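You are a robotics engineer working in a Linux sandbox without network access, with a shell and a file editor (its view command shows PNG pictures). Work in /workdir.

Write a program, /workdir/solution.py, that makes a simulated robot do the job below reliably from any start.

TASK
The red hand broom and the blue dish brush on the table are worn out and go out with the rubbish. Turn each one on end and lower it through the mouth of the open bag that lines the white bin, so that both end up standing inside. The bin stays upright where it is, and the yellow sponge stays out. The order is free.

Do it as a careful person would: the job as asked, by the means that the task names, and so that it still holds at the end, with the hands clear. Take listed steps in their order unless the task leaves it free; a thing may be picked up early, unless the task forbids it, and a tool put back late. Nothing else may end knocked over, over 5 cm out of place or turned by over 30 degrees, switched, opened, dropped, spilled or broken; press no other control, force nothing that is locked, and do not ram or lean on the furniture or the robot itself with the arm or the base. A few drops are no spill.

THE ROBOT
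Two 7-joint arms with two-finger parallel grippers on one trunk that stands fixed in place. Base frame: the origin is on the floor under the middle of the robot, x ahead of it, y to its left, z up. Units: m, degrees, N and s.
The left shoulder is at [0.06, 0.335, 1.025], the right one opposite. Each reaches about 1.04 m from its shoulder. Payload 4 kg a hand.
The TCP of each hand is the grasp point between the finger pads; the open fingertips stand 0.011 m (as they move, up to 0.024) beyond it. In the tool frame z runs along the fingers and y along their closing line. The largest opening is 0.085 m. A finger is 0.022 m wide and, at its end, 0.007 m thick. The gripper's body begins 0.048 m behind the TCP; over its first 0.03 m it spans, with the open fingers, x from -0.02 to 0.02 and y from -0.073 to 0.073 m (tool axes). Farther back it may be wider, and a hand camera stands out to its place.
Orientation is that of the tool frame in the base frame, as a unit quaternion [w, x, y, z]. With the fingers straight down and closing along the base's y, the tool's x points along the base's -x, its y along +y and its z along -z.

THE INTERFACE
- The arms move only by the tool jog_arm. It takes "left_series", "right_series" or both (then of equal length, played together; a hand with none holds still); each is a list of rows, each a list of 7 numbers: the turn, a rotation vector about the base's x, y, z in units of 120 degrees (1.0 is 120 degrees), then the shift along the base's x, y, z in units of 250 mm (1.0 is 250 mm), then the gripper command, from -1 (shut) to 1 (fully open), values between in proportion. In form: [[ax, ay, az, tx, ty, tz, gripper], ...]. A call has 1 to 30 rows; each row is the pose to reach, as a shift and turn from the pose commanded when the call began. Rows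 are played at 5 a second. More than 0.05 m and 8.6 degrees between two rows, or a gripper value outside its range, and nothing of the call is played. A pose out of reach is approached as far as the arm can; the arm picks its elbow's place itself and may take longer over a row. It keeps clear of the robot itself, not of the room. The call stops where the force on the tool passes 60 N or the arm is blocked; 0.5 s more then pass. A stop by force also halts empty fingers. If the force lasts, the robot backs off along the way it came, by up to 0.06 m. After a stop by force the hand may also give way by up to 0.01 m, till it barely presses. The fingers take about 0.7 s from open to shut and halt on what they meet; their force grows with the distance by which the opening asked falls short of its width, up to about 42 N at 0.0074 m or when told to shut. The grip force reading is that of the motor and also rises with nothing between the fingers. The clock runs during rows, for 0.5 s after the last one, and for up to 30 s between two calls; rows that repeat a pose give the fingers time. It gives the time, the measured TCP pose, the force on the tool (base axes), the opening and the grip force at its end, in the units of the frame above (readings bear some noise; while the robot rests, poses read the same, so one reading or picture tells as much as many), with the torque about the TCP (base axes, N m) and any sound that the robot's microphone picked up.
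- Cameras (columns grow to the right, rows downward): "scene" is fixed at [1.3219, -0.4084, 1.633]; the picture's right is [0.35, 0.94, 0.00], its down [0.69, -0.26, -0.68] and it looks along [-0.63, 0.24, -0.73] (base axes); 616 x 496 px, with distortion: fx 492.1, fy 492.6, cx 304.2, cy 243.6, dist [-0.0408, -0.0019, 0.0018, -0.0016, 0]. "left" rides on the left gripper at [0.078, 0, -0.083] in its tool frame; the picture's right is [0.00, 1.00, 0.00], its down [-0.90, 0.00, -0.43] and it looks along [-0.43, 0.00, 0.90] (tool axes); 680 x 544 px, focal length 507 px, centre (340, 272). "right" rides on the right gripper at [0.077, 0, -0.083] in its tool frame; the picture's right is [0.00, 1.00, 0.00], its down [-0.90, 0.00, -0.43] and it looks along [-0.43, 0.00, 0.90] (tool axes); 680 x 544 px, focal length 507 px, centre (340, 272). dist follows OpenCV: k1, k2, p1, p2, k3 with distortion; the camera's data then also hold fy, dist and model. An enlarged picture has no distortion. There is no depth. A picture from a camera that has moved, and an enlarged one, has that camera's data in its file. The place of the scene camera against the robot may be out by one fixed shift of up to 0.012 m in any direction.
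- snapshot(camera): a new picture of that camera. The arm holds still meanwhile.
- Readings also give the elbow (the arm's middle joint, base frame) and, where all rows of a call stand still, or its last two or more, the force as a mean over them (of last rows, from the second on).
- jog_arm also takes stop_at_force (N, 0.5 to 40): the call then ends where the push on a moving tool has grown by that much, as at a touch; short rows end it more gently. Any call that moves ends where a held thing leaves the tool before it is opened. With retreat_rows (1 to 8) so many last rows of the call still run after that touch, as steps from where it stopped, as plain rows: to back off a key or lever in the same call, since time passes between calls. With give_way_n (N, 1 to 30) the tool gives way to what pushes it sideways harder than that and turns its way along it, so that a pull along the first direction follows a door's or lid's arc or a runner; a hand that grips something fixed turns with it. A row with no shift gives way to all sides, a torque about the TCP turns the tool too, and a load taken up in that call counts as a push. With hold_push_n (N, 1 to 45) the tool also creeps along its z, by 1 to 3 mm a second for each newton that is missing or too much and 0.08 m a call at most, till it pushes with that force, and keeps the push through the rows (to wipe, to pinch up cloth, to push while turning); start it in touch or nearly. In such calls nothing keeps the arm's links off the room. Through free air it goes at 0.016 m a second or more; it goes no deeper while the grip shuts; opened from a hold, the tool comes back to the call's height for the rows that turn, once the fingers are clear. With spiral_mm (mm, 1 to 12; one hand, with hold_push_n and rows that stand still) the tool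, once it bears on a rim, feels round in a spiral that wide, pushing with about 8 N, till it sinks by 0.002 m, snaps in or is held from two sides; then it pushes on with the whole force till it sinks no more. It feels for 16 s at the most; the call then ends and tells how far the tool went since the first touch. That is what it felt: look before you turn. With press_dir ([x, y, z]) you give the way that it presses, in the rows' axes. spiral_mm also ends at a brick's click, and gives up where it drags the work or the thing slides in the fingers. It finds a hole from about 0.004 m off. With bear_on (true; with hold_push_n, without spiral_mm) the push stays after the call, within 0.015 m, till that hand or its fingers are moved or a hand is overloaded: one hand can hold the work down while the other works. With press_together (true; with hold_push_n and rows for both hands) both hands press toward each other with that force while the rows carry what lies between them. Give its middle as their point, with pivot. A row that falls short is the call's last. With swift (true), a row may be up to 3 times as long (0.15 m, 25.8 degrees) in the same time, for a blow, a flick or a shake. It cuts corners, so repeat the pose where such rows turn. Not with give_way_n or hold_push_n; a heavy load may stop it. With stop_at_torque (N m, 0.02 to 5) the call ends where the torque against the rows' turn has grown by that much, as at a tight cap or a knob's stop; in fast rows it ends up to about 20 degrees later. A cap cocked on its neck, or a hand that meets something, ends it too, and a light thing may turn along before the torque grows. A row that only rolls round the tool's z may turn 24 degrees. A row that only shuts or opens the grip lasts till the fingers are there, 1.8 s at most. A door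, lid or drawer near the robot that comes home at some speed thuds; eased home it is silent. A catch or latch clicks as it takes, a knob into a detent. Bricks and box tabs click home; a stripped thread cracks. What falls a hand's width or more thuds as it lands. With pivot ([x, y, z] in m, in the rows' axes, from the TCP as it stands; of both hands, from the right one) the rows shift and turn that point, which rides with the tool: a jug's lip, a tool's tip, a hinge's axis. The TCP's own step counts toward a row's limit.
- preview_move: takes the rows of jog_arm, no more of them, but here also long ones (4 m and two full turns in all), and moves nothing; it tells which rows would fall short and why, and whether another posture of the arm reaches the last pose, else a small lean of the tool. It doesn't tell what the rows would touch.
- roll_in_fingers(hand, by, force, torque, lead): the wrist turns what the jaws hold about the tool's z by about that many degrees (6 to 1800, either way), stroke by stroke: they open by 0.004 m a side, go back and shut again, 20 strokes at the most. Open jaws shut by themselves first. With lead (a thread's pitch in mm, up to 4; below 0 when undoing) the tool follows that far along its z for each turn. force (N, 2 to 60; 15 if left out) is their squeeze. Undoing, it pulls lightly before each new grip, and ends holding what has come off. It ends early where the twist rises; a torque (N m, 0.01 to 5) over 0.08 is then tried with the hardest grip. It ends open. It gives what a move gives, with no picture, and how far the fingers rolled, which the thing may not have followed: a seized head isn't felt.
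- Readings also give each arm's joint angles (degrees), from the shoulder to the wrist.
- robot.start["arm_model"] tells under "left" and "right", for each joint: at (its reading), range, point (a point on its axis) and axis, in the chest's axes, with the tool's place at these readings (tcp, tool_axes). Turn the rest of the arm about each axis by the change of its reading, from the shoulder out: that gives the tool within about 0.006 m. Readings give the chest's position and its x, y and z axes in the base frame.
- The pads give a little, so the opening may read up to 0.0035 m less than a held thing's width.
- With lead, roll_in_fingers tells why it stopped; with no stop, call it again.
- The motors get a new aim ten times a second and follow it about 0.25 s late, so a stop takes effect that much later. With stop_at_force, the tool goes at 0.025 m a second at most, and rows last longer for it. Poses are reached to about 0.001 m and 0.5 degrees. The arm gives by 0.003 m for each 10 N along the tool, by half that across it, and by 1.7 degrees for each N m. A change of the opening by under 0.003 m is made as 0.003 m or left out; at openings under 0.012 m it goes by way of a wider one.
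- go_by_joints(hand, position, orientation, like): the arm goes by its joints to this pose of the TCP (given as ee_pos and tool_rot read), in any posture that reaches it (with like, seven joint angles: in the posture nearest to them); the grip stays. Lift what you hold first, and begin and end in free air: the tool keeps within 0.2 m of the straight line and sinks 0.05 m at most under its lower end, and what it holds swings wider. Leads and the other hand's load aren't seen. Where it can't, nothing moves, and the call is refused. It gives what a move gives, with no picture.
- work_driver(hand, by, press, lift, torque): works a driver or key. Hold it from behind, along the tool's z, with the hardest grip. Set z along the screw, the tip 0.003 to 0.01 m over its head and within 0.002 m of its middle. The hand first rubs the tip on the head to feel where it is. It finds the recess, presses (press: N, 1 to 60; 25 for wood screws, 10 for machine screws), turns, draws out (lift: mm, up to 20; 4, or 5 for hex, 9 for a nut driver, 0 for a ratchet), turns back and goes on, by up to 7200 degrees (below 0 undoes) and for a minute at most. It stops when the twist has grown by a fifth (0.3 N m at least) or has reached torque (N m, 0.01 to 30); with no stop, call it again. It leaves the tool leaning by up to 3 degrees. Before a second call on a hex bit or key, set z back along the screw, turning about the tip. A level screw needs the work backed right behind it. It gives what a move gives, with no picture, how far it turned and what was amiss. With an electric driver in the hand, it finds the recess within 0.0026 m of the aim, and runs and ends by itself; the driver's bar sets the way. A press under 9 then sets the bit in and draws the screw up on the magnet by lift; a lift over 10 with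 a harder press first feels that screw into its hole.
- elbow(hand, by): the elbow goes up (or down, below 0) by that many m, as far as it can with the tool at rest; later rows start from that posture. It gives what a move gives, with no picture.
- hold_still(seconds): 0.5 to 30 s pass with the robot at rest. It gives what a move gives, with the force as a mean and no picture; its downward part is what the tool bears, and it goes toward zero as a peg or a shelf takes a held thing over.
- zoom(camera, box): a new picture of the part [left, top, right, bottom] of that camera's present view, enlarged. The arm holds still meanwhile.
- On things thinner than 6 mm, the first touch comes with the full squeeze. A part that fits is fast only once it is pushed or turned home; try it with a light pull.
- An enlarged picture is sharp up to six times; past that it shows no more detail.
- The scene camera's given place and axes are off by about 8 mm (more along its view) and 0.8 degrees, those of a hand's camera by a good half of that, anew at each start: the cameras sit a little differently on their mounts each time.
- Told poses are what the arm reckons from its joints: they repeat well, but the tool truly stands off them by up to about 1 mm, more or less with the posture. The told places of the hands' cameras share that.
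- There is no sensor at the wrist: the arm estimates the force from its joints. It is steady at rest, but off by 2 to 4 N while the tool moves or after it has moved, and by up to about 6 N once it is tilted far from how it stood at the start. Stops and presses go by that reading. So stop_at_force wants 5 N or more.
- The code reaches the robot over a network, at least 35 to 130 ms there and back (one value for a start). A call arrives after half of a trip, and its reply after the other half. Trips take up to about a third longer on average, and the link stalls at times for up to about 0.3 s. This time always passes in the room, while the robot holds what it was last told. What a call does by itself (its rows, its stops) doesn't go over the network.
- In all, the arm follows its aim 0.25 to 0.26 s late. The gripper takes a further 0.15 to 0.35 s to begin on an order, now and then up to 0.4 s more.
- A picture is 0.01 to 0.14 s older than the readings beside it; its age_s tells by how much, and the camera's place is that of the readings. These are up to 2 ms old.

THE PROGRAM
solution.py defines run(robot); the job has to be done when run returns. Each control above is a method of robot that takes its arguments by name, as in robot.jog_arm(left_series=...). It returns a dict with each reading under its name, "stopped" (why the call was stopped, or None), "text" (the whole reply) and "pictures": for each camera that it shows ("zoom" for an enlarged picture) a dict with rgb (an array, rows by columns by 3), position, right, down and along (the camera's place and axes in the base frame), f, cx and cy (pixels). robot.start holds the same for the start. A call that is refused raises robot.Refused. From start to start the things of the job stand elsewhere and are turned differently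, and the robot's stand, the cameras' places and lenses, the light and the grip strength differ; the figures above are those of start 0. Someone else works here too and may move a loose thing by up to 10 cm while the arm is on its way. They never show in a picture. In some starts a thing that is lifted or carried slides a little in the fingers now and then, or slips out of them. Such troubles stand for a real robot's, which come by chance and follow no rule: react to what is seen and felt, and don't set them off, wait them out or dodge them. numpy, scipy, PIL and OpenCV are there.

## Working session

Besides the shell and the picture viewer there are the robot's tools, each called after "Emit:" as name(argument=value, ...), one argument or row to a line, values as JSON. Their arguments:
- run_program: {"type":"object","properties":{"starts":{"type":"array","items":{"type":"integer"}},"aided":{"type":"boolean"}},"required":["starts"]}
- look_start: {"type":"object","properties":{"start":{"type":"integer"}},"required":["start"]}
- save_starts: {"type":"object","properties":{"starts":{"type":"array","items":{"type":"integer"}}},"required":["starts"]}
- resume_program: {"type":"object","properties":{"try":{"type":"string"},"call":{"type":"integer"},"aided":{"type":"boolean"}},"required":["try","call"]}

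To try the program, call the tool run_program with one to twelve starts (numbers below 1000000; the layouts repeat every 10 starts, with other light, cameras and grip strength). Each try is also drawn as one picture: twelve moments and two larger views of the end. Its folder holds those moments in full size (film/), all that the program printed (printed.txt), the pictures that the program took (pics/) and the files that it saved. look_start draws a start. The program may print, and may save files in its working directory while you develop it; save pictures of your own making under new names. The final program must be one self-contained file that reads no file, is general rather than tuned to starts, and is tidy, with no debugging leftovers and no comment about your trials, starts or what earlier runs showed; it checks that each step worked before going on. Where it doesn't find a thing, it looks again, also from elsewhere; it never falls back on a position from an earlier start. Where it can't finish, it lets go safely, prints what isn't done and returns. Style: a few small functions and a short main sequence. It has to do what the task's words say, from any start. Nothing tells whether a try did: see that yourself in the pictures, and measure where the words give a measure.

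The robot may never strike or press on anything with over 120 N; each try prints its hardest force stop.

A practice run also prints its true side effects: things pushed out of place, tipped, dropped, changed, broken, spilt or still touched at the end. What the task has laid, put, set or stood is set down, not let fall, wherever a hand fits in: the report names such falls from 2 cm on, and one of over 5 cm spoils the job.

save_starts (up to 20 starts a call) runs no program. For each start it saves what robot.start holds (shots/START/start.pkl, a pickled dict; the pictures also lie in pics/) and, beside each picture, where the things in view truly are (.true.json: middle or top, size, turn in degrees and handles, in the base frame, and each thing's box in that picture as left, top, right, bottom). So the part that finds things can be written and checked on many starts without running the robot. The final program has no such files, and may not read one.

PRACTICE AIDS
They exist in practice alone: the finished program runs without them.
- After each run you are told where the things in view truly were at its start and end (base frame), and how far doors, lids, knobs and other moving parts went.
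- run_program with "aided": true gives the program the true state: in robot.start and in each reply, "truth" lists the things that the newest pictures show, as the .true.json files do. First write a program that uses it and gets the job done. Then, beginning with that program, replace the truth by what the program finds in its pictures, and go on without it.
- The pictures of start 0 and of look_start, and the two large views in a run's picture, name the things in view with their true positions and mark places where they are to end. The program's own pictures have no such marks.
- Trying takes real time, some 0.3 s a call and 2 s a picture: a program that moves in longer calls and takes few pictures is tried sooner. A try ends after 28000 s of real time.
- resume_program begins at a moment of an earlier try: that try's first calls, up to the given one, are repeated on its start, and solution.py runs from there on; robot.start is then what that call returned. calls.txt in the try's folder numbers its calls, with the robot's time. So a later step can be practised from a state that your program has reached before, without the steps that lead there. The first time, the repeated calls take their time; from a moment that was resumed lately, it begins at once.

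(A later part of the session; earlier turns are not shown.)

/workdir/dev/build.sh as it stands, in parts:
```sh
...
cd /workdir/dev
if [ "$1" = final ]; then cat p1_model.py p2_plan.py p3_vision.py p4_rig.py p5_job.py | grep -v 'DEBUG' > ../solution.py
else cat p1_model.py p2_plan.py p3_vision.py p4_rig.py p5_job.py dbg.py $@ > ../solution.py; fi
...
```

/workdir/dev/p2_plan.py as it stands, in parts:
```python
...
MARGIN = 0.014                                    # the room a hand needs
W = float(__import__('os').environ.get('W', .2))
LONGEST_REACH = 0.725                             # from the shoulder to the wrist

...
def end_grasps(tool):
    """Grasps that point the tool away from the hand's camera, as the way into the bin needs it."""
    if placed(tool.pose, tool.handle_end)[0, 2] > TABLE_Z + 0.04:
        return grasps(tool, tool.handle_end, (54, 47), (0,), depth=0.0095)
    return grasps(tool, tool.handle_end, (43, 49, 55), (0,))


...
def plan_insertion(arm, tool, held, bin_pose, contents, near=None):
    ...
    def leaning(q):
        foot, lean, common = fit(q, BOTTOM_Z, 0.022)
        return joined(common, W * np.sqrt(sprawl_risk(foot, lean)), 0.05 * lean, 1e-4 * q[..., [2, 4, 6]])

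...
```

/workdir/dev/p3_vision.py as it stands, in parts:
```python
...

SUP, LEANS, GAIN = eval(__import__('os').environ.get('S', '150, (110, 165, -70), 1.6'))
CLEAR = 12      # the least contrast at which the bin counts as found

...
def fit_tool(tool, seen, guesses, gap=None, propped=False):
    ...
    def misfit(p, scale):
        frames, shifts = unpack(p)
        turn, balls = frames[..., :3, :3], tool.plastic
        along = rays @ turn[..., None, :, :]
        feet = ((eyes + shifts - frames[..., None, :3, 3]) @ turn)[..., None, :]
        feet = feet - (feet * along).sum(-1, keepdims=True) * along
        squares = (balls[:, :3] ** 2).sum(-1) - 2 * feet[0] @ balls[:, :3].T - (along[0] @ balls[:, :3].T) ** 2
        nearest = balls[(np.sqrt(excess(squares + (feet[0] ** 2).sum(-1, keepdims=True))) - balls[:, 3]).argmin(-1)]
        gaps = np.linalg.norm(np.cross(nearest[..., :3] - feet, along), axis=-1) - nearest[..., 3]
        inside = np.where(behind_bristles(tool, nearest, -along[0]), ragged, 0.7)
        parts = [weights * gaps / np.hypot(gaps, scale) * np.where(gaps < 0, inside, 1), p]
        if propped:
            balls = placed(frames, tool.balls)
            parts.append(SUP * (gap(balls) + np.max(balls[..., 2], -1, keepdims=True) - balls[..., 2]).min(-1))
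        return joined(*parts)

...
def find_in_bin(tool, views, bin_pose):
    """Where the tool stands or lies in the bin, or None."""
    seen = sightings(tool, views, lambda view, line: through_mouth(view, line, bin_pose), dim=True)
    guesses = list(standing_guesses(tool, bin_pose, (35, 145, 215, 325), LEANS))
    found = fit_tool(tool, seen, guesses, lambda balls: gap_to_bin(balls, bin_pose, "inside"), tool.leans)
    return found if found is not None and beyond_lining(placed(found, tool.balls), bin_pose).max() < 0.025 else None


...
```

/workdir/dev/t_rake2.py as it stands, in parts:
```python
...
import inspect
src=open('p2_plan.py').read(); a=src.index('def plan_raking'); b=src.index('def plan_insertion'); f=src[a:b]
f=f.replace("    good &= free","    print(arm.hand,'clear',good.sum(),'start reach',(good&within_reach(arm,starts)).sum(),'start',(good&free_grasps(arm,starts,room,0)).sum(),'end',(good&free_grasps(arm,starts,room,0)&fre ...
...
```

```bash
cd /workdir; cat dev/p5_job.py
```

```text
# ---------------------------------------------------------------- the job

STEPS = 24      # the most looks and carries spent on a tool in one go


@contextmanager
def reporting():
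    """Prints a trouble and goes on."""
    try:
        yield
    except Trouble as trouble:
        print(trouble)


class Job:
    """The steps of the job, and what is known of the table."""

    def __init__(self, robot):
        self.rig, self.tools, self.binned = Rig(robot), new_tools(), []
        self.bin_pose, self.sponge = pose([0.85, 0, 0]), np.zeros((0, 4))

    def balls_of(self, tools):
        return np.vstack([np.zeros((0, 4))] + [placed(tool.pose, tool.balls) for tool in tools if tool.pose is not None])

    def room(self, arm, but=None):
        """What is in the way of this arm, apart from one tool."""
        other = next(a for a in self.rig.arms if a is not arm)
        lying = self.balls_of(tool for tool in self.tools if tool is not but and tool not in self.binned)
        return Room(self.bin_pose, np.vstack([other.body(self.rig.joints(other), OPEN)[1][::2], self.sponge, lying]))

    def withdraw(self, arm, aside=0.0):
        q = lookout(arm, aside)
        if apart(self.rig.tool(arm), arm.reach(q)[0])[0] > 0.02:
            self.rig.travel(arm, q, self.room(arm))

    def prepare(self, arm):
        """Lifts the hand over the height of the bin, turns its camera to the table and calibrates it."""
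        start_pose = self.rig.tool(arm)
        back = pose([-0.06, 0, 0.08]) @ start_pose
        self.rig.glide(arm, [back, raised(back, excess(RIM_Z + 0.08 - back[2, 3]))])
        self.withdraw(arm)
        self.rig.calibrate(arm, start_pose)

    def see_table(self, views, tools):
        for tool in tools:
            tool.pose = find_on_table(tool, views, self.bin_pose)
        sponge = find_sponge(views)
        self.sponge = self.sponge if sponge is None else sponge

    def see_bin(self, views):
        """Follows the bin if it no longer stands where it stood."""
        bin_pose, clarity = find_bin(views, self.bin_pose[:2, 3], (0.12, 0.12))
        if clarity > max(1.3 * CLEAR, 1.7 * cuff_contrast(views, np.array([place_of(self.bin_pose)]))[0]):
            self.bin_pose = bin_pose

    def survey(self, wanted):
        """Finds the bin and the things on the table, from other places too unless the wanted tool plainly lies there."""
        views = []
        for aside in (0.0, 0.13, -0.13):
            for arm in self.rig.arms:
                self.rig.fingers(arm, WIDEST)
                self.withdraw(arm, aside)
            views += self.rig.look()
            bin_pose, clarity = find_bin(views)
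            if clarity < CLEAR:
                continue
            self.bin_pose, wanted.pose = bin_pose, None
            self.see_table(views, [tool for tool in self.tools if tool not in self.binned])
            if wanted.pose is None:
                if self.see_inside(self.rig.arms[int(bin_pose[1, 3] < 0)], wanted):
                    return
            elif aside or wanted.pose[2, 2] > 0.9:
                return
        raise DeadEnd(f"the {wanted.name if clarity >= CLEAR else 'bin'} was not found")

    def come_near(self, arm, tool, grasp, q, opening=OPEN):
        """Goes above a planned grasp and looks again; gives the grasp as the tool lies now, or None if it lies elsewhere."""
        planned = tool.pose
        self.use(arm)
        self.rig.fingers(arm, OPEN)
        self.rig.travel(arm, q, self.room(arm))
        views = self.rig.look()
        self.see_bin(views)
        self.see_table(views, [tool])
        if tool.pose is None:
            raise Trouble(f"the {tool.name} is out of sight")
        distance, angle = apart(tool.pose, planned)
        grasp = tool.pose @ np.linalg.inv(planned) @ grasp
        room_left = self.room(arm, tool).gap(placed(grasp, hand_balls(opening)))
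        return grasp if distance < 0.03 and angle < 10 and room_left > 0.008 else None

    def drag(self, tool, arm, touch, q, shift):
        """Presses lightly on the tool with the shut fingertips and draws it over the table."""
        rig, touch = self.rig, self.come_near(arm, tool, touch, q, 0)
        if touch is not None:
            rig.fingers(arm, 0)
            rig.move(arm, [raised(touch, 0.03)])
            rig.glide(arm, [raised(touch, -0.015)], stop_at_force=5)
            pressed = rig.tool(arm)
            rig.glide(arm, [pressed] * 6 + [shift @ pressed], 0.3, hold_push_n=9, press_dir=[0, 0, -1])
            rig.glide(arm, [hover(shift @ touch)], 0.6)
            tool.pose = None

    def pick_up(self, arm, tool, grasp, q):
        """Grasps and lifts the tool; gives its pose in the hand, or None if it lies elsewhere by now."""
        rig, grasp = self.rig, self.come_near(arm, tool, grasp, q)
        if grasp is None:
            return None
        held = hold_of(tool, grasp)
        try:
            rig.move(arm, [raised(grasp, 0.04)])
            rig.move(arm, [grasp], stop_at_force=9)
            rig.fingers(arm, 0)
            if apart(np.linalg.inv(self.see_load(arm, tool, held)), np.linalg.inv(held))[0] > 0.025:
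                raise Trouble(f"the {tool.name} is not held where it should be")
        except Trouble:
            tool.misses.append(tool.pose)
            rig.fingers(arm, OPEN)
            rig.glide(arm, [hover(grasp)], 0.6)
            raise
        rig.glide(arm, [raised(grasp, LIFT)], 0.5)
        return self.see_load(arm, tool, held)

    def see_load(self, arm, tool, held, views=None):
        """Checks the hold, and gives the tool's pose in the hand, where it may have slid or swung."""
        if not self.rig.holding(arm):
            raise Trouble(f"the {tool.name} is not in the hand")
        found = find_in_hand(tool, views or self.rig.look(), self.rig.tool(arm), held)
        return held if found is None else found

    def lay_down(self, arm, tool, held, target, q):
        """Carries the tool to a place on the table; wherever it gets, it lowers it until it rests before letting go."""
        rig = self.rig
        try:
            rig.travel(arm, q, self.room(arm, tool), placed(held, tool.balls))
            held = self.see_load(arm, tool, held)
            rig.move(arm, [raised(target, TABLE_Z + 0.025 - lowest(placed(target @ held, tool.balls)))], 0.5)
        finally:
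            if rig.holding(arm):
                hand = raised(rig.tool(arm), TABLE_Z - lowest(placed(rig.tool(arm) @ held, tool.balls)))
                rig.glide(arm, [raised(hand, -0.002)], stop_at_force=6)
                tool.pose = hand @ held
                rig.fingers(arm, OPEN)
                rig.glide(arm, [hover(rig.tool(arm))], 0.6)
        self.see_table(rig.look(), [tool])

    def bring_over_mouth(self, arm, tool, held):
        """Turns the tool on end over the bin; gives the way down, planned for the hold and bin as seen from there."""
        rig, contents, near = self.rig, self.balls_of(self.binned), None
        for _ in range(4):
            path, drop, cost = plan_insertion(arm, tool, held, self.bin_pose, contents, near)
            if drop > 0.03 or cost > 0.3:
                break
            distance, angle = apart(rig.tool(arm), arm.reach(path[0])[0])
            if near is not None and distance < 0.03 and angle < 10:
                return arm.reach(path)[0], held
            rig.travel(arm, path[0], self.room(arm, tool), placed(held, tool.balls))
            views, near = rig.look(), path[-1]
            held = self.see_load(arm, tool, held, views)
            self.see_bin(views)
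        raise Trouble(f"the hand cannot follow the {tool.name} into the bin")

    def stand_in_bin(self, arm, tool, held):
        """Lowers the tool until it stands on the bottom, lets go and draws the hand out."""
        rig = self.rig
        for _ in range(2):
            way, held = self.bring_over_mouth(arm, tool, held)
            rig.move(arm, way[:1], 0.5)
            for part, force in ((way[1:5], 8), (way[5:9], 8), (way[9:12], 8), ([*way[12:], raised(way[-1], -0.02)], 6)):
                if rig.glide(arm, part, stop_at_force=force):
                    break
            depth = rig.tool(arm)[2, 3]
            if depth < way[-1][2, 3] + 0.04 or not rig.holding(arm):
                rig.fingers(arm, RELEASE)
            rig.move(arm, [p for p in way[::-1] if p[2, 3] > depth + 0.01] or way[:1], 0.5)
            if not rig.holding(arm):
                if self.see_inside(arm, tool):
                    return
                raise Trouble(f"the {tool.name} does not show in the bin")
        raise Trouble(f"the {tool.name} was held up on its way down")

    def see_inside(self, arm, tool):
        """Looks into the bin from over its mouth, and tells whether the tool is there."""
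        q = over_bin(arm, self.bin_pose)
        if q is not None:
            self.use(arm)
            self.rig.fingers(arm, WIDEST)
            self.rig.travel(arm, q, self.room(arm, tool))
        views = self.rig.look()
        for other in self.binned:
            found = find_in_bin(other, views, self.bin_pose)
            other.pose = other.pose if found is None else found
        tool.pose = find_in_bin(tool, views, self.bin_pose)
        if tool.pose is not None:
            self.binned.append(tool)
        return tool in self.binned

    def takers(self, tool):
        """The arms that can put the tool into the bin, the one on its side of the bin first."""
        held = np.linalg.inv(end_grasps(tool)[0]) @ tool.pose
        costs = {arm: plan_insertion(arm, tool, held, self.bin_pose, self.balls_of(self.binned))[2] for arm in self.rig.arms}
        able = [arm for arm, cost in costs.items() if cost < max(0.06, 1.3 * min(costs.values()))]
        return sorted(able, key=lambda arm: arm.side * (self.bin_pose[1, 3] - tool.pose[1, 3]))

    def use(self, arm):
        for other in self.rig.arms:
            if other is not arm:
                self.withdraw(other)

    def carry(self, tool, arm, grasp, q, *new_place):
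        """Takes the tool to a new place on the table, or else into the bin; it is put back if that fails."""
        held = self.pick_up(arm, tool, grasp, q)
        if held is not None and new_place:
            self.lay_down(arm, tool, held, *new_place)
        elif held is not None:
            try:
                self.stand_in_bin(arm, tool, held)
            finally:
                if self.rig.holding(arm):
                    self.lay_down(arm, tool, held, grasp, q)

    def next_step(self, tool):
        """The step that takes the tool into the bin, else lays it ready for that, else gets it into the open."""
        arms, ways = self.rig.arms, ways_to_lie(tool)
        takers = self.takers(ways[0])
        for arm in takers:
            plan = plan_end_grasp(arm, tool, self.room(arm, tool))
            if plan:
                return partial(self.carry, tool, arm, *plan)
        ready = [(arm, lying, end_grasps(lying)[0]) for arm, lying in product(takers, ways)]
        in_the_open = [(arm, lying, grasps(lying, tool.holds[0], (90,), (0,))[0]) for arm, lying in product(arms, ways)]
        for arm, lying, next_grasp in ready + in_the_open:
            room = self.room(arm, tool)
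            plan = plan_relaying(sorted(arms, key=lambda a: a is not arm), tool, better_places(arm, lying, next_grasp, room), room)
            if plan:
                return partial(self.carry, tool, *plan)
        for arm in sorted(arms, key=lambda a: a.side * (self.bin_pose[1, 3] - tool.pose[1, 3])):
            plan = plan_dragging(arm, tool, self.room(arm, tool))
            if plan:
                return partial(self.drag, tool, arm, *plan)
        raise DeadEnd(f"no hand can take the {tool.name} where it lies")

    def throw_out(self, tool):
        """Works on a tool until it is in the bin; after each trouble it is looked for anew."""
        tool.pose = None
        for _ in range(STEPS):
            try:
                if tool.pose is None:
                    self.survey(tool)
                else:
                    self.next_step(tool)()
            except Trouble as trouble:
                print(trouble)
                tool.pose = None
                if isinstance(trouble, DeadEnd):
                    return
            if tool in self.binned:
                return

    def finish(self):
        """Draws the hands back and tells what is not done."""
        for arm in self.rig.arms:
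            with reporting():
                self.withdraw(arm)
        for tool in self.tools:
            if tool not in self.binned:
                print(f"Not done: the {tool.name} is not in the bin.")
            elif abs(tool.pose[2, 0]) < np.cos(np.radians(50)):
                print(f"Not done: the {tool.name} lies in the bin and does not stand.")


def run(robot):
    job = Job(robot)
    for arm in job.rig.arms:
        with reporting():
            job.prepare(arm)
    for tool in 2 * job.tools:
        if tool not in job.binned:
            job.throw_out(tool)
    job.finish()
```

```bash
cd /workdir/dev; python3 - <<'E'
import re
s=open('p2_plan.py').read()
s=s.replace("W = float(__import__('os').environ.get('W', .2))\n","")
s=s.replace("W * np.sqrt(sprawl_risk","0.17 * np.sqrt(sprawl_risk")
s=s.replace("(43, 49, 55), (0,))","(57, 50, 43), (0,))")
open('p2_plan.py','w').write(s)
s=open('p3_vision.py').read()
s=s.replace("SUP, LEANS, GAIN = eval(__import__('os').environ.get('S', '150, (110, 165, -70), 1.6'))\n","")
s=s.replace("*= GAIN","*= 1.75").replace("SUP * (gap","300 * (gap").replace("(35, 145, 215, 325), LEANS)","(35, 145, 215, 325), (110, 140, 168, -70))")
open('p3_vision.py','w').write(s)
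E
grep -n "environ" p*.py; cat base.py; echo ----; cat t_ins6.py; echo ----; cat t_ins.py; echo; echo ----; cat dbg.py; echo ----; cat relset.py; echo ---; cat rels.py
```

```text
import numpy as np, cv2, pickle
from scipy.spatial.transform import Rotation as Rot, Slerp
np.set_printoptions(precision=4, suppress=True, linewidth=160)
def unit(v): v=np.asarray(v,float); return v/np.linalg.norm(v)
def q2R(q): return Rot.from_quat([q[1],q[2],q[3],q[0]]).as_matrix()
def R2q(R): x,y,z,w=Rot.from_matrix(R).as_quat(); return [float(w),float(x),float(y),float(z)]
def frame(z,x):
    z=unit(z); x=unit(np.asarray(x,float)-np.dot(x,z)*z); return np.column_stack([x,np.cross(z,x),z])
class Bot:
    def __init__(s,robot): s.r=robot; s.st=dict(robot.start); s.grip={'left':1.,'right':1.}; s.pics=[]
    def upd(s,rep):
        s.st.update({k:v for k,v in rep.items()}); return rep
    def pose(s,h): return np.array(s.st[h+'_ee_pos']),q2R(s.st[h+'_tool_rot'])
    def rows(s,h,way,step=0.04,ang=8.0):
        p0,R0=s.pose(h); out=[]; p,R=p0,R0
        for p1,R1 in way:
            p1=np.array(p1,float); rv=Rot.from_matrix(R1@R.T).as_rotvec()
            n=max(1,int(np.ceil(max(np.linalg.norm(p1-p)/step,np.degrees(np.linalg.norm(rv))/ang))))
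            for i in range(1,n+1): out.append((p+(p1-p)*i/n,Rot.from_rotvec(rv*i/n).as_matrix()@R))
            p,R=p1,R1
        return out
    def enc(s,h,poses):
        p0,R0=s.pose(h)
        return [[*map(float,np.degrees(Rot.from_matrix(R@R0.T).as_rotvec())/120),*map(float,(p-p0)/0.25),float(s.grip[h])] for p,R in poses]
    def move(s,h,way,step=0.04,ang=8.0,**kw):
        poses=s.rows(h,way,step,ang)
        for i in range(0,len(poses),18):
            rep=s.upd(s.r.jog_arm(**{h+'_series':s.enc(h,poses[i:i+18])},**kw))
            if rep['stopped']: print('stopped',rep['stopped']); break
        p,R=s.pose(h); print(h,'at',p,'err',np.linalg.norm(p-way[-1][0]).round(4),np.degrees(Rot.from_matrix(R@way[-1][1].T).magnitude()).round(1),s.st[h+'_joint angles'],'F',s.st[h+'_wrist_force'],'T',s.st[h+'_torque'],'w',s.st[h+'_grip_width'])
        return rep
    def fingers(s,h,g):
        s.grip[h]=g; rep=s.upd(s.r.jog_arm(**{h+'_series':[[0,0,0,0,0,0,g]]*3})); print('grip',s.st[h+'_grip_width'],s.st[h+'_gripper_force']); return rep
    def snap(s,c):
        rep=s.upd(s.r.snapshot(camera=c)); return rep['pictures'][c]
def truth(rep): 
    t=rep['truth']; t=t['things'] if isinstance(t,dict) else t
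    return {x['name']:x for x in t}
----
from t_ins5 import *
import re
if __name__=='__main__':
    SW=eval(sys.argv[1]); rows=eval(sys.argv[2]); print(' '*10,''.join('%-17d'%(43-s) for s in SW))
    with Pool(2) as P:
        for i,h,roll in rows:
            R=P.map(one,[(i,h,s,roll) for s in SW]); out=''
            for r in R:
                m=re.search(r'drop +(-?\d+) cost (\S+) gaps +(-?\d+) .*fwd +(-?\d+).*risk \[ *(\d+) +(\d+) +(\d+)\]',r).groups(); out+='%2s%% g%2s d%2s f%-3s '%(m[5],m[2],m[0],m[3])
            print('L%d %s %4d'%(i,'lr'[h],roll),out)
----
from t_tool import *
def rest_pose(tool,P,corner):
    ends=placed(P,[(tool.balls[:,0].max(),0,.01),(tool.balls[:,0].min(),0,.01)]); f=ends[0]; L=np.linalg.norm(ends[1]-f); d=corner-f[:2]
    R=Rotation.align_vectors([np.r_[d,np.sqrt(L*L-d@d)]],[ends[1]-f])[0].as_matrix(); return pose(f,R)@pose(-f)@P
def show(a,tool,held,B,cont,label):
    t=time.time(); path,drop,cost=plan_insertion(a,tool,held,B,cont); F,body=a.body(path,RELEASE); load=placed(F@held,tool.balls); P=F[-1]@held; c=DEBUG['corner']
    R=rest_pose(tool,P,c); loc=lambda p:(1000*(p[:2]-B[:2,3])@B[:2,:2]).round(); foot=placed(P,(tool.balls[:,0].max(),0,.01))[0]
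    off=np.degrees(np.angle(complex(*-P[:2,0])/complex(*(c-foot[:2])))); hd=np.degrees(np.angle(complex(*F[-1][:2,2])/complex(*(c-foot[:2]))))
    print('%s %-5s %-5s drop %2.0f cost %.3f gaps %2.0f %2.0f cont %3.0f corner %s foot %s lean %2.0f side %3.0f fwd %3.0f off %3.0f hand %4.0f final %2.0f step %2.0f'%(label,tool.name[:4],a.hand,1000*drop,cost,1000*gap_to_bin(body,B,'wall').min(),1000*gap_to_bin(load,B,'wall').min(),1000*gap_between(np.concatenate([body,load],-2),cont).min(),np.sign(loc(c)),loc(foot),np.degrees(np.arccos(-P[2,0])),np.degrees(np.arcsin(P[2,1])),np.degrees(np.arcsin(P[2,2])),off,hd,np.degrees(np.arccos(-R[2,0])),np.abs(np.diff(path,axis=0)).max()))
    return placed(R,tool.balls)
if __name__=='__main__':
  for i in (0,1,2,3,4,5,6,8,9):
    st,v=look(i); arms=[Arm(h,st) for h in HANDS]; tools=new_tools(); x,y,yaw=LAY[i][0]; B=pose([x,y,0],euler('Z',yaw)); H=[]
    for tool,(x,y,yaw),z in zip(tools,LAY[i][:0:-1],(.77,.789)):
        tool.pose=pose([x,y,z],euler('Z',yaw)); H.append(np.linalg.inv(end_grasps(tool)[0])@tool.pose)
    show(arms[0],tools[0],H[0],B,np.zeros((0,4)),'L%d'%i)
    cont=show(arms[1],tools[0],H[0],B,np.zeros((0,4)),'L%d'%i)
    for a in arms: show(a,tools[1],H[1],B,cont,'  ')

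----


# ======== debug tail
import pickle, time, traceback
np.set_printoptions(precision=3, suppress=True, linewidth=200)
DEBUG = {}; TRUTH = {}; G = {'n': 0, 'rig': None, 'k': 0}
NAME = {'dish brush': 'dish brush', 'hand broom': 'hand brush'}
LOG = open('log.txt', 'w'); NOTES = []; _print = print
def log(*a):
    _print('[%3d %5.1f]' % (G['n'], G['rig'].state['time_s']), *a, file=LOG, flush=True)
def print(*a): log('PRINT', *a); NOTES.append('%d:%s' % (G['n'], ' '.join(map(str, a))[:70]))
_call = Rig.call
def call(self, control, **kw):
    G['rig'] = self; rep = _call(self, control, **kw); G['n'] += 1
    for t in rep.get('truth', []):
        if 'centre' in t:
            old = TRUTH.get(t['name'])
            if old and t['name'] in ('rubbish bin', 'sponge') and np.abs(np.subtract(old['centre'], t['centre'])).max() > 0.0015: print('!! MOVED', t['name'], old['centre'], t['centre'], t['yaw'], t['tilt'])
            TRUTH[t['name']] = dict(t, at=G['n'])
    if rep.get('stopped'): log('stopped:', control, rep['stopped'][:90], [(rep.get(h + '_ee_pos'), rep.get(h + '_wrist_force')) for h in HANDS if h + '_series' in kw])
    if 'sound' in rep.get('text', '').lower(): log('SOUND', [l for l in rep['text'].split('\n') if 'sound' in l.lower()])
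    return rep
Rig.call = call
_View = View.__init__
def vinit(self, *a): _View(self, *a); self.raw = a
View.__init__ = vinit
def d3(P): return '%s yaw %4.0f tilt %3.0f lean %2.0f' % (P[:3, 3], place_of(P)[2], np.degrees(np.arccos(np.clip(P[2, 2], -1, 1))), np.degrees(np.arccos(abs(P[2, 0]))))
def versus(tool, P):
    t = TRUTH.get(NAME[tool.name]); fresh = t and t['at'] > G['n'] - 3
    if P is None: return 'NONE cover %.2f' % DEBUG.get('cover', -1) + (' truth %s' % t['centre'] if fresh else '')
    other = [c for c, F in zip(DEBUG['score'], DEBUG['frames']) if apart(F, P)[1] > 30] or [99]
    s = d3(P) + ' cost %.0f cov %.2f marg %.1f' % (DEBUG['cost'][DEBUG['best']], DEBUG['cover'], min(other) - DEBUG['score'].min())
    if fresh:
        e = (1000 * (P[:3, 3] - t['centre'])).round().astype(int)
        s += ' | err %s true yaw %.0f tilt %.0f%s' % (e, t['yaw'], t['tilt'], ' !!ERR' if np.abs(e).max() > 15 else '')
    return s
def keep(kind, tool, views, *args):
    G['k'] += 1; t = TRUTH.get(NAME[tool.name])
    if G.get('aided'): pickle.dump((kind, tool.name, [v.raw for v in views], args, t if t and t['at'] > G['n'] - 3 else None), open('fit_%02d_%s.pkl' % (G['k'], kind), 'wb'))
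_t, _h, _b, _fb, _pi, _pt, _pe = find_on_table, find_in_hand, find_in_bin, find_bin, plan_insertion, plan_relaying, plan_end_grasp
def find_on_table(tool, views, *a):
    P = _t(tool, views, *a); keep('table', tool, views, *a); log(G['k'], 'table', tool.name, versus(tool, P)); return P
def find_in_hand(tool, views, hand, held):
    H = _h(tool, views, hand, held); keep('hand', tool, views, hand, held); r = G['rig'].state
    al = lambda H: 'alpha %.0f tcp %s' % (np.degrees(np.arctan2(H[0, 0], H[2, 0])), (1000 * np.linalg.inv(H)[:3, 3]).round())
    log(G['k'], 'hand', al(held), '->', 'None' if H is None else al(H), 'w', [(r[h + '_grip_width'], r[h + '_gripper_force']) for h in HANDS if G['rig'].command[h] < -0.9], versus(tool, None if H is None else hand @ H)); return H
def find_in_bin(tool, views, *a):
    P = _b(tool, views, *a); keep('bin', tool, views, *a); log(G['k'], 'inbin', tool.name, versus(tool, P)); return P
def find_bin(views, *a):
    B, c = _fb(views, *a); t = TRUTH.get('rubbish bin')
    log('bin', len(views), np.array(place_of(B)), 'clarity %.0f' % c, '' if not t else 'err %s %.1f' % ((1000 * (B[:2, 3] - t['centre'][:2])).round(), (place_of(B)[2] - t['yaw'] + 90) % 180 - 90)); return B, c
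def plan_insertion(arm, tool, held, B, contents, *a):
    path, drop, cost = _pi(arm, tool, held, B, contents, *a); F, body = arm.body(path, RELEASE); load = placed(F @ held, tool.balls)
    log('insertion', arm.hand, 'drop %.3f cost %.3f gaps %.3f %.3f cont %.3f' % (drop, cost, gap_to_bin(body, B, 'wall').min(), gap_to_bin(load, B, 'wall').min(), gap_between(np.concatenate([body, load], -2), contents).min()), 'q', path[-1].round().astype(int), 'corner', DEBUG['corner'], 'foot', placed(F[-1] @ held, (0.13, 0, 0.01))[0, :2], 'z %.3f' % F[-1][2, 3], 'tilt %.0f' % np.degrees(np.arccos((F[-1] @ held)[2, 2]))); return path, drop, cost
def plan_relaying(*a):
    r = _pt(*a); log('relaying', len(a[2]), r and (r[0].hand, r[1][:3, 3], r[3][:3, 3])); return r
_pd = plan_dragging
def plan_dragging(arm, *a):
    r = _pd(arm, *a); log('dragging', arm.hand, r and (r[0][:3, 3], r[0][:3, 2], r[2][:2, 3])); return r
_fingers = Rig.fingers
def fingers(self, arm, opening):
    def tr():
        if G['aided']: self.call('snapshot', camera='scene'); self.call('snapshot', camera=arm.hand); return {k[:4]: (t['centre'], t['yaw'], t['tilt'], t.get('handles')) for k, t in TRUTH.items() if 'brush' in k and t['at'] > G['n'] - 2 and t['centre'][2] > 0.792}
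    if opening == RELEASE and G.get('verbose'): log('release at', self.tool(arm)[:3, 3], 'F', self.state[arm.hand + '_wrist_force'], tr())
    _fingers(self, arm, opening)
    if opening == RELEASE and G.get('verbose'): log('released', tr())
Rig.fingers = fingers
_run = run
def run(robot):
    G['aided'] = 'truth' in robot.start
    for t in robot.start.get('truth', []):
        if 'centre' in t: TRUTH[t['name']] = dict(t, at=0)
    G['verbose'] = True
    try: _run(robot)
    finally: _print(' | '.join(NOTES))
    log('END', {k: (t['centre'], t['tilt'], t.get('handles')) for k, t in TRUTH.items() if 'brush' in k}, 'cpu %.0f' % time.process_time())
----
import glob,re,numpy as np
from fits import *
def full(c,yaw,tilt,h):
    "pose from centre, heading of x, tilt of z and handle point"
    d=np.subtract(h[0],c); best=None
    for pitch in np.arange(30,90.01,.5):
      for yw in (yaw,):
        R=euler('ZYX',yw,pitch,np.arange(0,360,2.))
        e=np.linalg.norm(R@np.array([-.065,0,-.006])-d,axis=-1)*1000+abs(np.degrees(np.arccos(R[:,2,2]))-tilt)
        k=e.argmin()
        if best is None or e[k]<best[0]: best=(e[k],R[k])
    return pose(c,best[1]),best[0]
def cases():
  out=[]
  for f in sorted(glob.glob('/workdir/runs/*/log.txt')):
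    L=open(f).read().split('\n')
    for i,l in enumerate(L):
        if 'release at' not in l or '{' not in l: continue
        try:
            a=eval(l[l.index('{'):]); b=eval(L[i+1][L[i+1].index('{'):]); n=[x for x in L[:i] if ' table ' in x][-1]
            if 'dish' not in n: continue
            B=[x for x in L[:i] if '] bin ' in x][0]; bx,by,yaw=map(float,re.search(r'\[([^\]]*)\] clar',B).group(1).split()); e=re.search(r'err \[([^\]]*)\]',B)
            if e: ex,ey=map(float,e.group(1).split()); bx-=ex/1000; by-=ey/1000
            Bp=np.linalg.inv(pose([bx,by,0],euler('Z',yaw)))
            P,e=full(*a['dish']); ins=[x for x in L[i:] if 'inbin dish' in x]
            end=eval(re.search(r'END (\{.*\})',[x for x in L if 'END' in x][0]).group(1))['dish brush']
            out.append((f[14:-8].replace('start',''),Bp@P,placed(Bp,end[0])[0],placed(Bp,end[2][0])[0],e))
        except Exception as ex: pass
  return out
if __name__=='__main__':
  C=cases()
  for n,P,c,h,e in C:
    foot=placed(P,(.12,0,0))[0]; top=placed(P,(-.1,0,0))[0]
    print(n,'foot',(1000*foot[:2]).round(),'top',(1000*top[:2]).round(),'bristles %4.0f'%np.degrees(np.arctan2(-P[1,2],-P[0,2])),'fwd %3.0f side %3.0f'%(np.degrees(np.arcsin(P[2,2])),np.degrees(np.arcsin(P[2,1]))),'-> c',(1000*c[:2]).round(),'h',(1000*h[:2]).round(),'z %.3f'%c[2],'e %.0f'%e)
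  pickle.dump(C,open('/tmp/rel.pkl','wb'))
---
import glob,re,sys,numpy as np
for f in sorted(glob.glob('/workdir/runs/'+sys.argv[1]+'/log.txt')):
    L=open(f).read().split('\n')
    for i,l in enumerate(L):
        if 'release at' not in l or '{' not in l: continue
        try:
            a=eval(l[l.index('{'):]); b=eval(L[i+1][L[i+1].index('{'):]); n=[x for x in L[:i] if ' table ' in x][-1]; k='dish' if 'dish' in n else 'hand'
            B=[x for x in L[:i] if '] bin ' in x][0]; bx,by,yaw=map(float,re.search(r'\[([^\]]*)\] clar',B).group(1).split()); e=re.search(r'err \[([^\]]*)\]',B)
            if e: ex,ey=map(float,e.group(1).split()); bx-=ex/1000; by-=ey/1000
            end=eval(re.search(r'END (\{.*\})',[x for x in L if 'END' in x][0]).group(1)); z=[v for kk,v in end.items() if kk.startswith(k)][0]
            c,s=np.cos(np.radians(yaw)),np.sin(np.radians(yaw)); R=np.array([[c,s],[-s,c]])
            def st(c,h):
                c,h=np.array(c),np.array(h[0]); ax=h-c+0; ax/=np.linalg.norm(ax); foot=c-ax*.11
                return 'c%s top%s ln %2.0f'%((1000*R@(c[:2]-(bx,by))).round().astype(int),(1000*R@(h[:2]-(bx,by))).round().astype(int),np.degrees(np.arccos(ax[2])))
            if k==sys.argv[2]: print(f[14:-8].replace('start',''),st(a[k][0],a[k][3]),'y%.0f t%.0f'%a[k][1:3],'>',st(b[k][0],b[k][3]),'y%.0f t%.0f'%b[k][1:3],'>',st(z[0],z[2]),'z %.3f'%z[0][2])
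        except Exception as e: pass
```

```bash
cd /workdir/dev; cat t_tool.py | head -40; echo ----; cat t_ins5.py; echo ---; cat fits.py; echo ---; cat t_alpha.py; echo ---; cat t_inbin.py; ls t_watch* 2>/dev/null
```

```text
from data import *
import time,sys
DEBUG={}
for f in ('p1_model','p2_plan','p3_vision'): exec(open(f+'.py').read())
E=[]
def desc(P): return np.r_[P[:3,3],np.degrees(np.arctan2(P[1,0],P[0,0])),np.degrees(np.arccos(P[2,2]))]
if __name__=='__main__':
  for s in sorted(LOOK):
    st,v=look(s); V=[View(p,e) for p,e in zip(v,(.005,.005,.011))]; line='%2d'%s
    for tool,(x,y,yaw),z in zip(new_tools(),LAY[s%10][:0:-1],(.77,.789)):
        t=time.time(); P=find_on_table(tool,V)
        if P is None: line+=' NONE'; continue
        d=desc(P); e=np.r_[1000*(d[:3]-[x,y,z]),(d[3]-yaw+180)%360-180,d[4]]; E.append(e)
        sc=DEBUG['score']; other=[c for c,F in zip(sc,DEBUG['frames']) if apart(F,P)[1]>30]
        line+=' | %s cost %4.1f cov %.2f margin %4.1f t%.1f'%(np.array2string(e,formatter={'float':lambda a:'%5.1f'%a}),DEBUG['cost'][DEBUG['best']],DEBUG['cover'],min(other)-sc.min(),time.time()-t)
    print(line)
  E=np.array(E); print(E.mean(0),E.std(0),np.abs(E).max(0))
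----
from t_tool import *
from multiprocessing import Pool
from scipy.special import expit
def risk(foot,lean):
    C=np.array(list(product((1,-1),repeat=2))); return (expit(C*lean/.022).prod(-1)*expit((np.linalg.norm(C*(.11,.075)-foot,axis=-1)-.146)/.009)).sum()
def stance(tool,P,B):
    head,tail=tool.balls[:,0].max(),tool.balls[:,0].min(); f,t=placed(np.linalg.inv(B)@P,[(head,0,.01),(tail,0,.01+tool.poise*(head-tail))]); return f[:2],((t-f)/(head-tail))[:2]
def show(a,tool,held,B,cont,label):
    t=time.time(); path,drop,cost=plan_insertion(a,tool,held,B,cont); t=time.time()-t; F,body=a.body(path,RELEASE); load=placed(F@held,tool.balls); P=F[-1]@held
    f,l=stance(tool,P,B); rs=[risk(*stance(tool,F[-1]@pose(turn=euler('Y',d))@held,B)) for d in(-5,0,5)]; early=risk(*stance(tool,F[-2]@held,B))
    return '%s %-5s drop %2.0f cost %.3f gaps %2.0f %2.0f foot %4.0f %4.0f lean %5.1f %5.1f fwd %3.0f side %3.0f risk %s early %2.0f step %2.0f t %.1f'%(label,a.hand,1000*drop,cost,1000*gap_to_bin(body,B,'wall').min(),1000*gap_to_bin(load,B,'wall').min(),*1000*f,*np.degrees(l),np.degrees(np.arcsin(P[2,2])),np.degrees(np.arcsin(P[2,1])),(100*np.array(rs)).round().astype(int),100*early,np.abs(np.diff(path,axis=0)).max(),t)
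def one(c):
    i,h,sw,roll=c; st,v=look(i); x,y,yaw=LAY[i][0]; B=pose([x,y,0],euler('Z',yaw)); d=new_tools()[0]; d.pose=pose([.7,0,0])@d.rest(roll); H=pose(turn=euler('Y',sw))@np.linalg.inv(end_grasps(d)[0])@d.pose
    return show(Arm(HANDS[h],st),d,H,B,np.zeros((0,4)),'L%d sw%3d r%4d'%(i,sw,roll))
if __name__=='__main__':
    C=eval(sys.argv[1]); print('\n'.join(Pool(2).map(one,list(C))))
---
from data import *
import time,sys
import os
DEBUG={}; exec(os.environ.get("P",""))
for f in ('p1_model','p2_plan','p3_vision'): exec(open('/tmp/p2_old.py' if f=='p2_plan' and os.environ.get('OLD') else '/workdir/dev/'+f+'.py').read())
def load(path):
    kind,name,raws,args,truth=pickle.load(open(path,'rb'))
    tool=[t for t in new_tools() if t.name==name][0]
    return kind,tool,[View(r[0],CAMERAS['scene'] if r[1]>.005 else r[1],*r[2:]) for r in raws],args,truth
def fit(kind,tool,views,args):
    if kind=='table': return find_on_table(tool,views,*args)
    if kind=='bin': return find_in_bin(tool,views,*args)
    H=find_in_hand(tool,views,*args); return None if H is None else args[0]@H
def overlay(view,tool,P,truth=None,half=272,zoom=.75):
    im=np.uint8(255*(np.clip(np.exp(view.tones)-3,0,255)/255)**.6); im=cv2.resize(im,None,fx=zoom,fy=zoom)
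    for l in patches(view,tool.colour)[1]:
        l=(l*zoom).astype(int); im[l[:,1],l[:,0]]=(0,255,0)
    def pr(p):
        d=(np.atleast_2d(p)[:,:3]-view.position)@view.matrix.T; return d[:,:2]/d[:,2:]*zoom,d[:,2]
    c=None
    if P is not None:
        B=placed(P,tool.plastic); uv,z=pr(B); m=np.zeros(im.shape[:2],np.uint8)
        for (u,v),zz,r in zip(uv,z,B[:,3]):
            if zz>.01 and abs(u)<5000 and abs(v)<5000: cv2.circle(m,(int(u*8),int(v*8)),int(8*zoom*507*r/zz),1,-1,8,3)
        for l in cv2.findContours(m,cv2.RETR_EXTERNAL,cv2.CHAIN_APPROX_NONE)[0]: im[l[:,0,1],l[:,0,0]]=(255,255,0)
        c=pr(P[:3,3])[0][0]
    if truth:
        c=pr(truth['centre'])[0][0]
        if abs(c).max()<5000: cv2.drawMarker(im,tuple(int(x) for x in c),(255,0,255),0,12)
    h=int(half*zoom)
    if c is None: c=np.array(im.shape[1::-1])/2
    u,w=np.clip(c,0,np.array(im.shape[1::-1])-1).astype(int)
    return np.pad(im,((h,h),(h,h),(0,0)))[w:w+2*h,u:u+2*h].copy()
if __name__=='__main__':
    ims=[]
    for p in sys.argv[1:]:
        p=glob.glob('/workdir/runs/'+p+'*')[0]
        kind,tool,views,args,truth=load(p); P=fit(kind,tool,views,args)
        print(p,None if P is None else P[:3,3],truth and truth['centre'],DEBUG['p'][DEBUG['best']], [v.raw[2] if hasattr(v,'raw') else 0 for v in views])
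        ims+=[overlay(v,tool,P,truth) for v in views[:3]]
    tile(ims,3)
---
from fits import *
from relset import full
from multiprocessing import Pool
def ang(H): return np.degrees([np.arctan2(H[0,0],H[2,0]),np.arcsin(H[1,0])])
def one(p):
    kind,name,raws,(hand,held),t=pickle.load(open(p,'rb'))
    if not t or name[0]!=sys.argv[2] or hand[2,3]<1.22 or t['centre'][2]<1.1: return
    kind,tool,views,(hand,held),t=load(p)
    if name[0]=='d':
        P,e=full(t['centre'],t['yaw'],t['tilt'],t['handles']); T=np.linalg.inv(hand)@P
    else:
        d=np.subtract(t['centre'],t['handles'][0]); P=None
    H=find_in_hand(tool,views,hand,held); H=held if H is None else H
    if P is None:
        f=lambda v:np.degrees([np.arctan2(v[0],v[2]),np.arcsin(v[1]/np.linalg.norm(v))])
        return p[14:-9].replace('start','').replace('fit_',''),f(d@hand[:3,:3]),f(held[:3,:3]@(.086,0,-.024)),f(H[:3,:3]@(.086,0,-.024)),0,0,(hand@H)[:3,3]-t['centre']
    return p[14:-9].replace('start','').replace('fit_',''),ang(T),ang(held),ang(H),0,e,(hand@H)[:3,3]-t['centre']
if __name__=='__main__':
    R=[r for r in Pool(2).map(one,sorted(glob.glob('/workdir/runs/%s/fit_*_hand.pkl'%sys.argv[1]))) if r]
    if 'v' in sys.argv:
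      for r in R: print(r[0],'true',r[1].round(),'prior',r[2].round(),'err',(r[3]-r[1]).round(1),r[4],'e%.0f'%r[5],(1000*r[6]).round())
    E=np.array([r[3]-r[1] for r in R]); print(len(R),'mean',E.mean(0),'sd',E.std(0),'p90',np.percentile(abs(E),90,0),'max',abs(E).max(0),'true side sd',np.std([r[1][1] for r in R]))
---
from runpics import *
def load(path):
    kind,name,raws,args,truth=pickle.load(open(path,'rb')); tool=[t for t in new_tools() if t.name==name][0]
    return tool,[View(r[0],CAMERAS['scene'] if r[1]>.005 else r[1],*r[2:]) for r in raws],args[0],truth
def one(p):
    if isinstance(p,tuple):
        tool=new_tools()[0]; V=Run(p[0]).look(p[1]); B=p[2]; t={'centre':p[3]}; p=p[0]+'/%d'%p[1]
    else:
        tool,V,B,t=load(p); p=p[14:-8]
        if not t or t['centre'][2]<.75 or beyond_lining(np.array(t['centre']),B)>0: return
    P=find_in_bin(tool,V,B)
    return p,tool.name[0],t['centre'][2],None if P is None else (P[2,3],np.degrees(np.arccos(abs(P[2,0]))),1000*np.linalg.norm(P[:3,3]-t['centre']))
if __name__=='__main__':
    B0,B8=pose([.747,-.259,0],euler('Z',88)),pose([.793,.034,0],euler('Z',3))
    X=[('044_start60',n,B0,(.74,-.26,.793)) for n in (61,110)]+[('044_start68',n,B8,(.795,.023,.797)) for n in (196,238)]
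    R=[r for r in Pool(2).map(one,X+sorted(glob.glob('/workdir/runs/0[234]*/fit_*_bin.pkl'))) if r]
    for k in 'dh':
        E=[r[3][2] for r in R if r[1]==k and r[3]]; print(k,len(E),'err',np.percentile(E,[50,90,100]).round(),'none',[r[0] for r in R if r[1]==k and not r[3]])
    for r in R:
        if r[3] and (r[2]<.845 or r[3][1]>42): print(r[0],r[1],'true z %.3f fit z %.3f lean %.0f err %.0f'%(r[2],*r[3]),'WRONG' if (r[2]<.845)!=(r[3][1]>50) else '')
```

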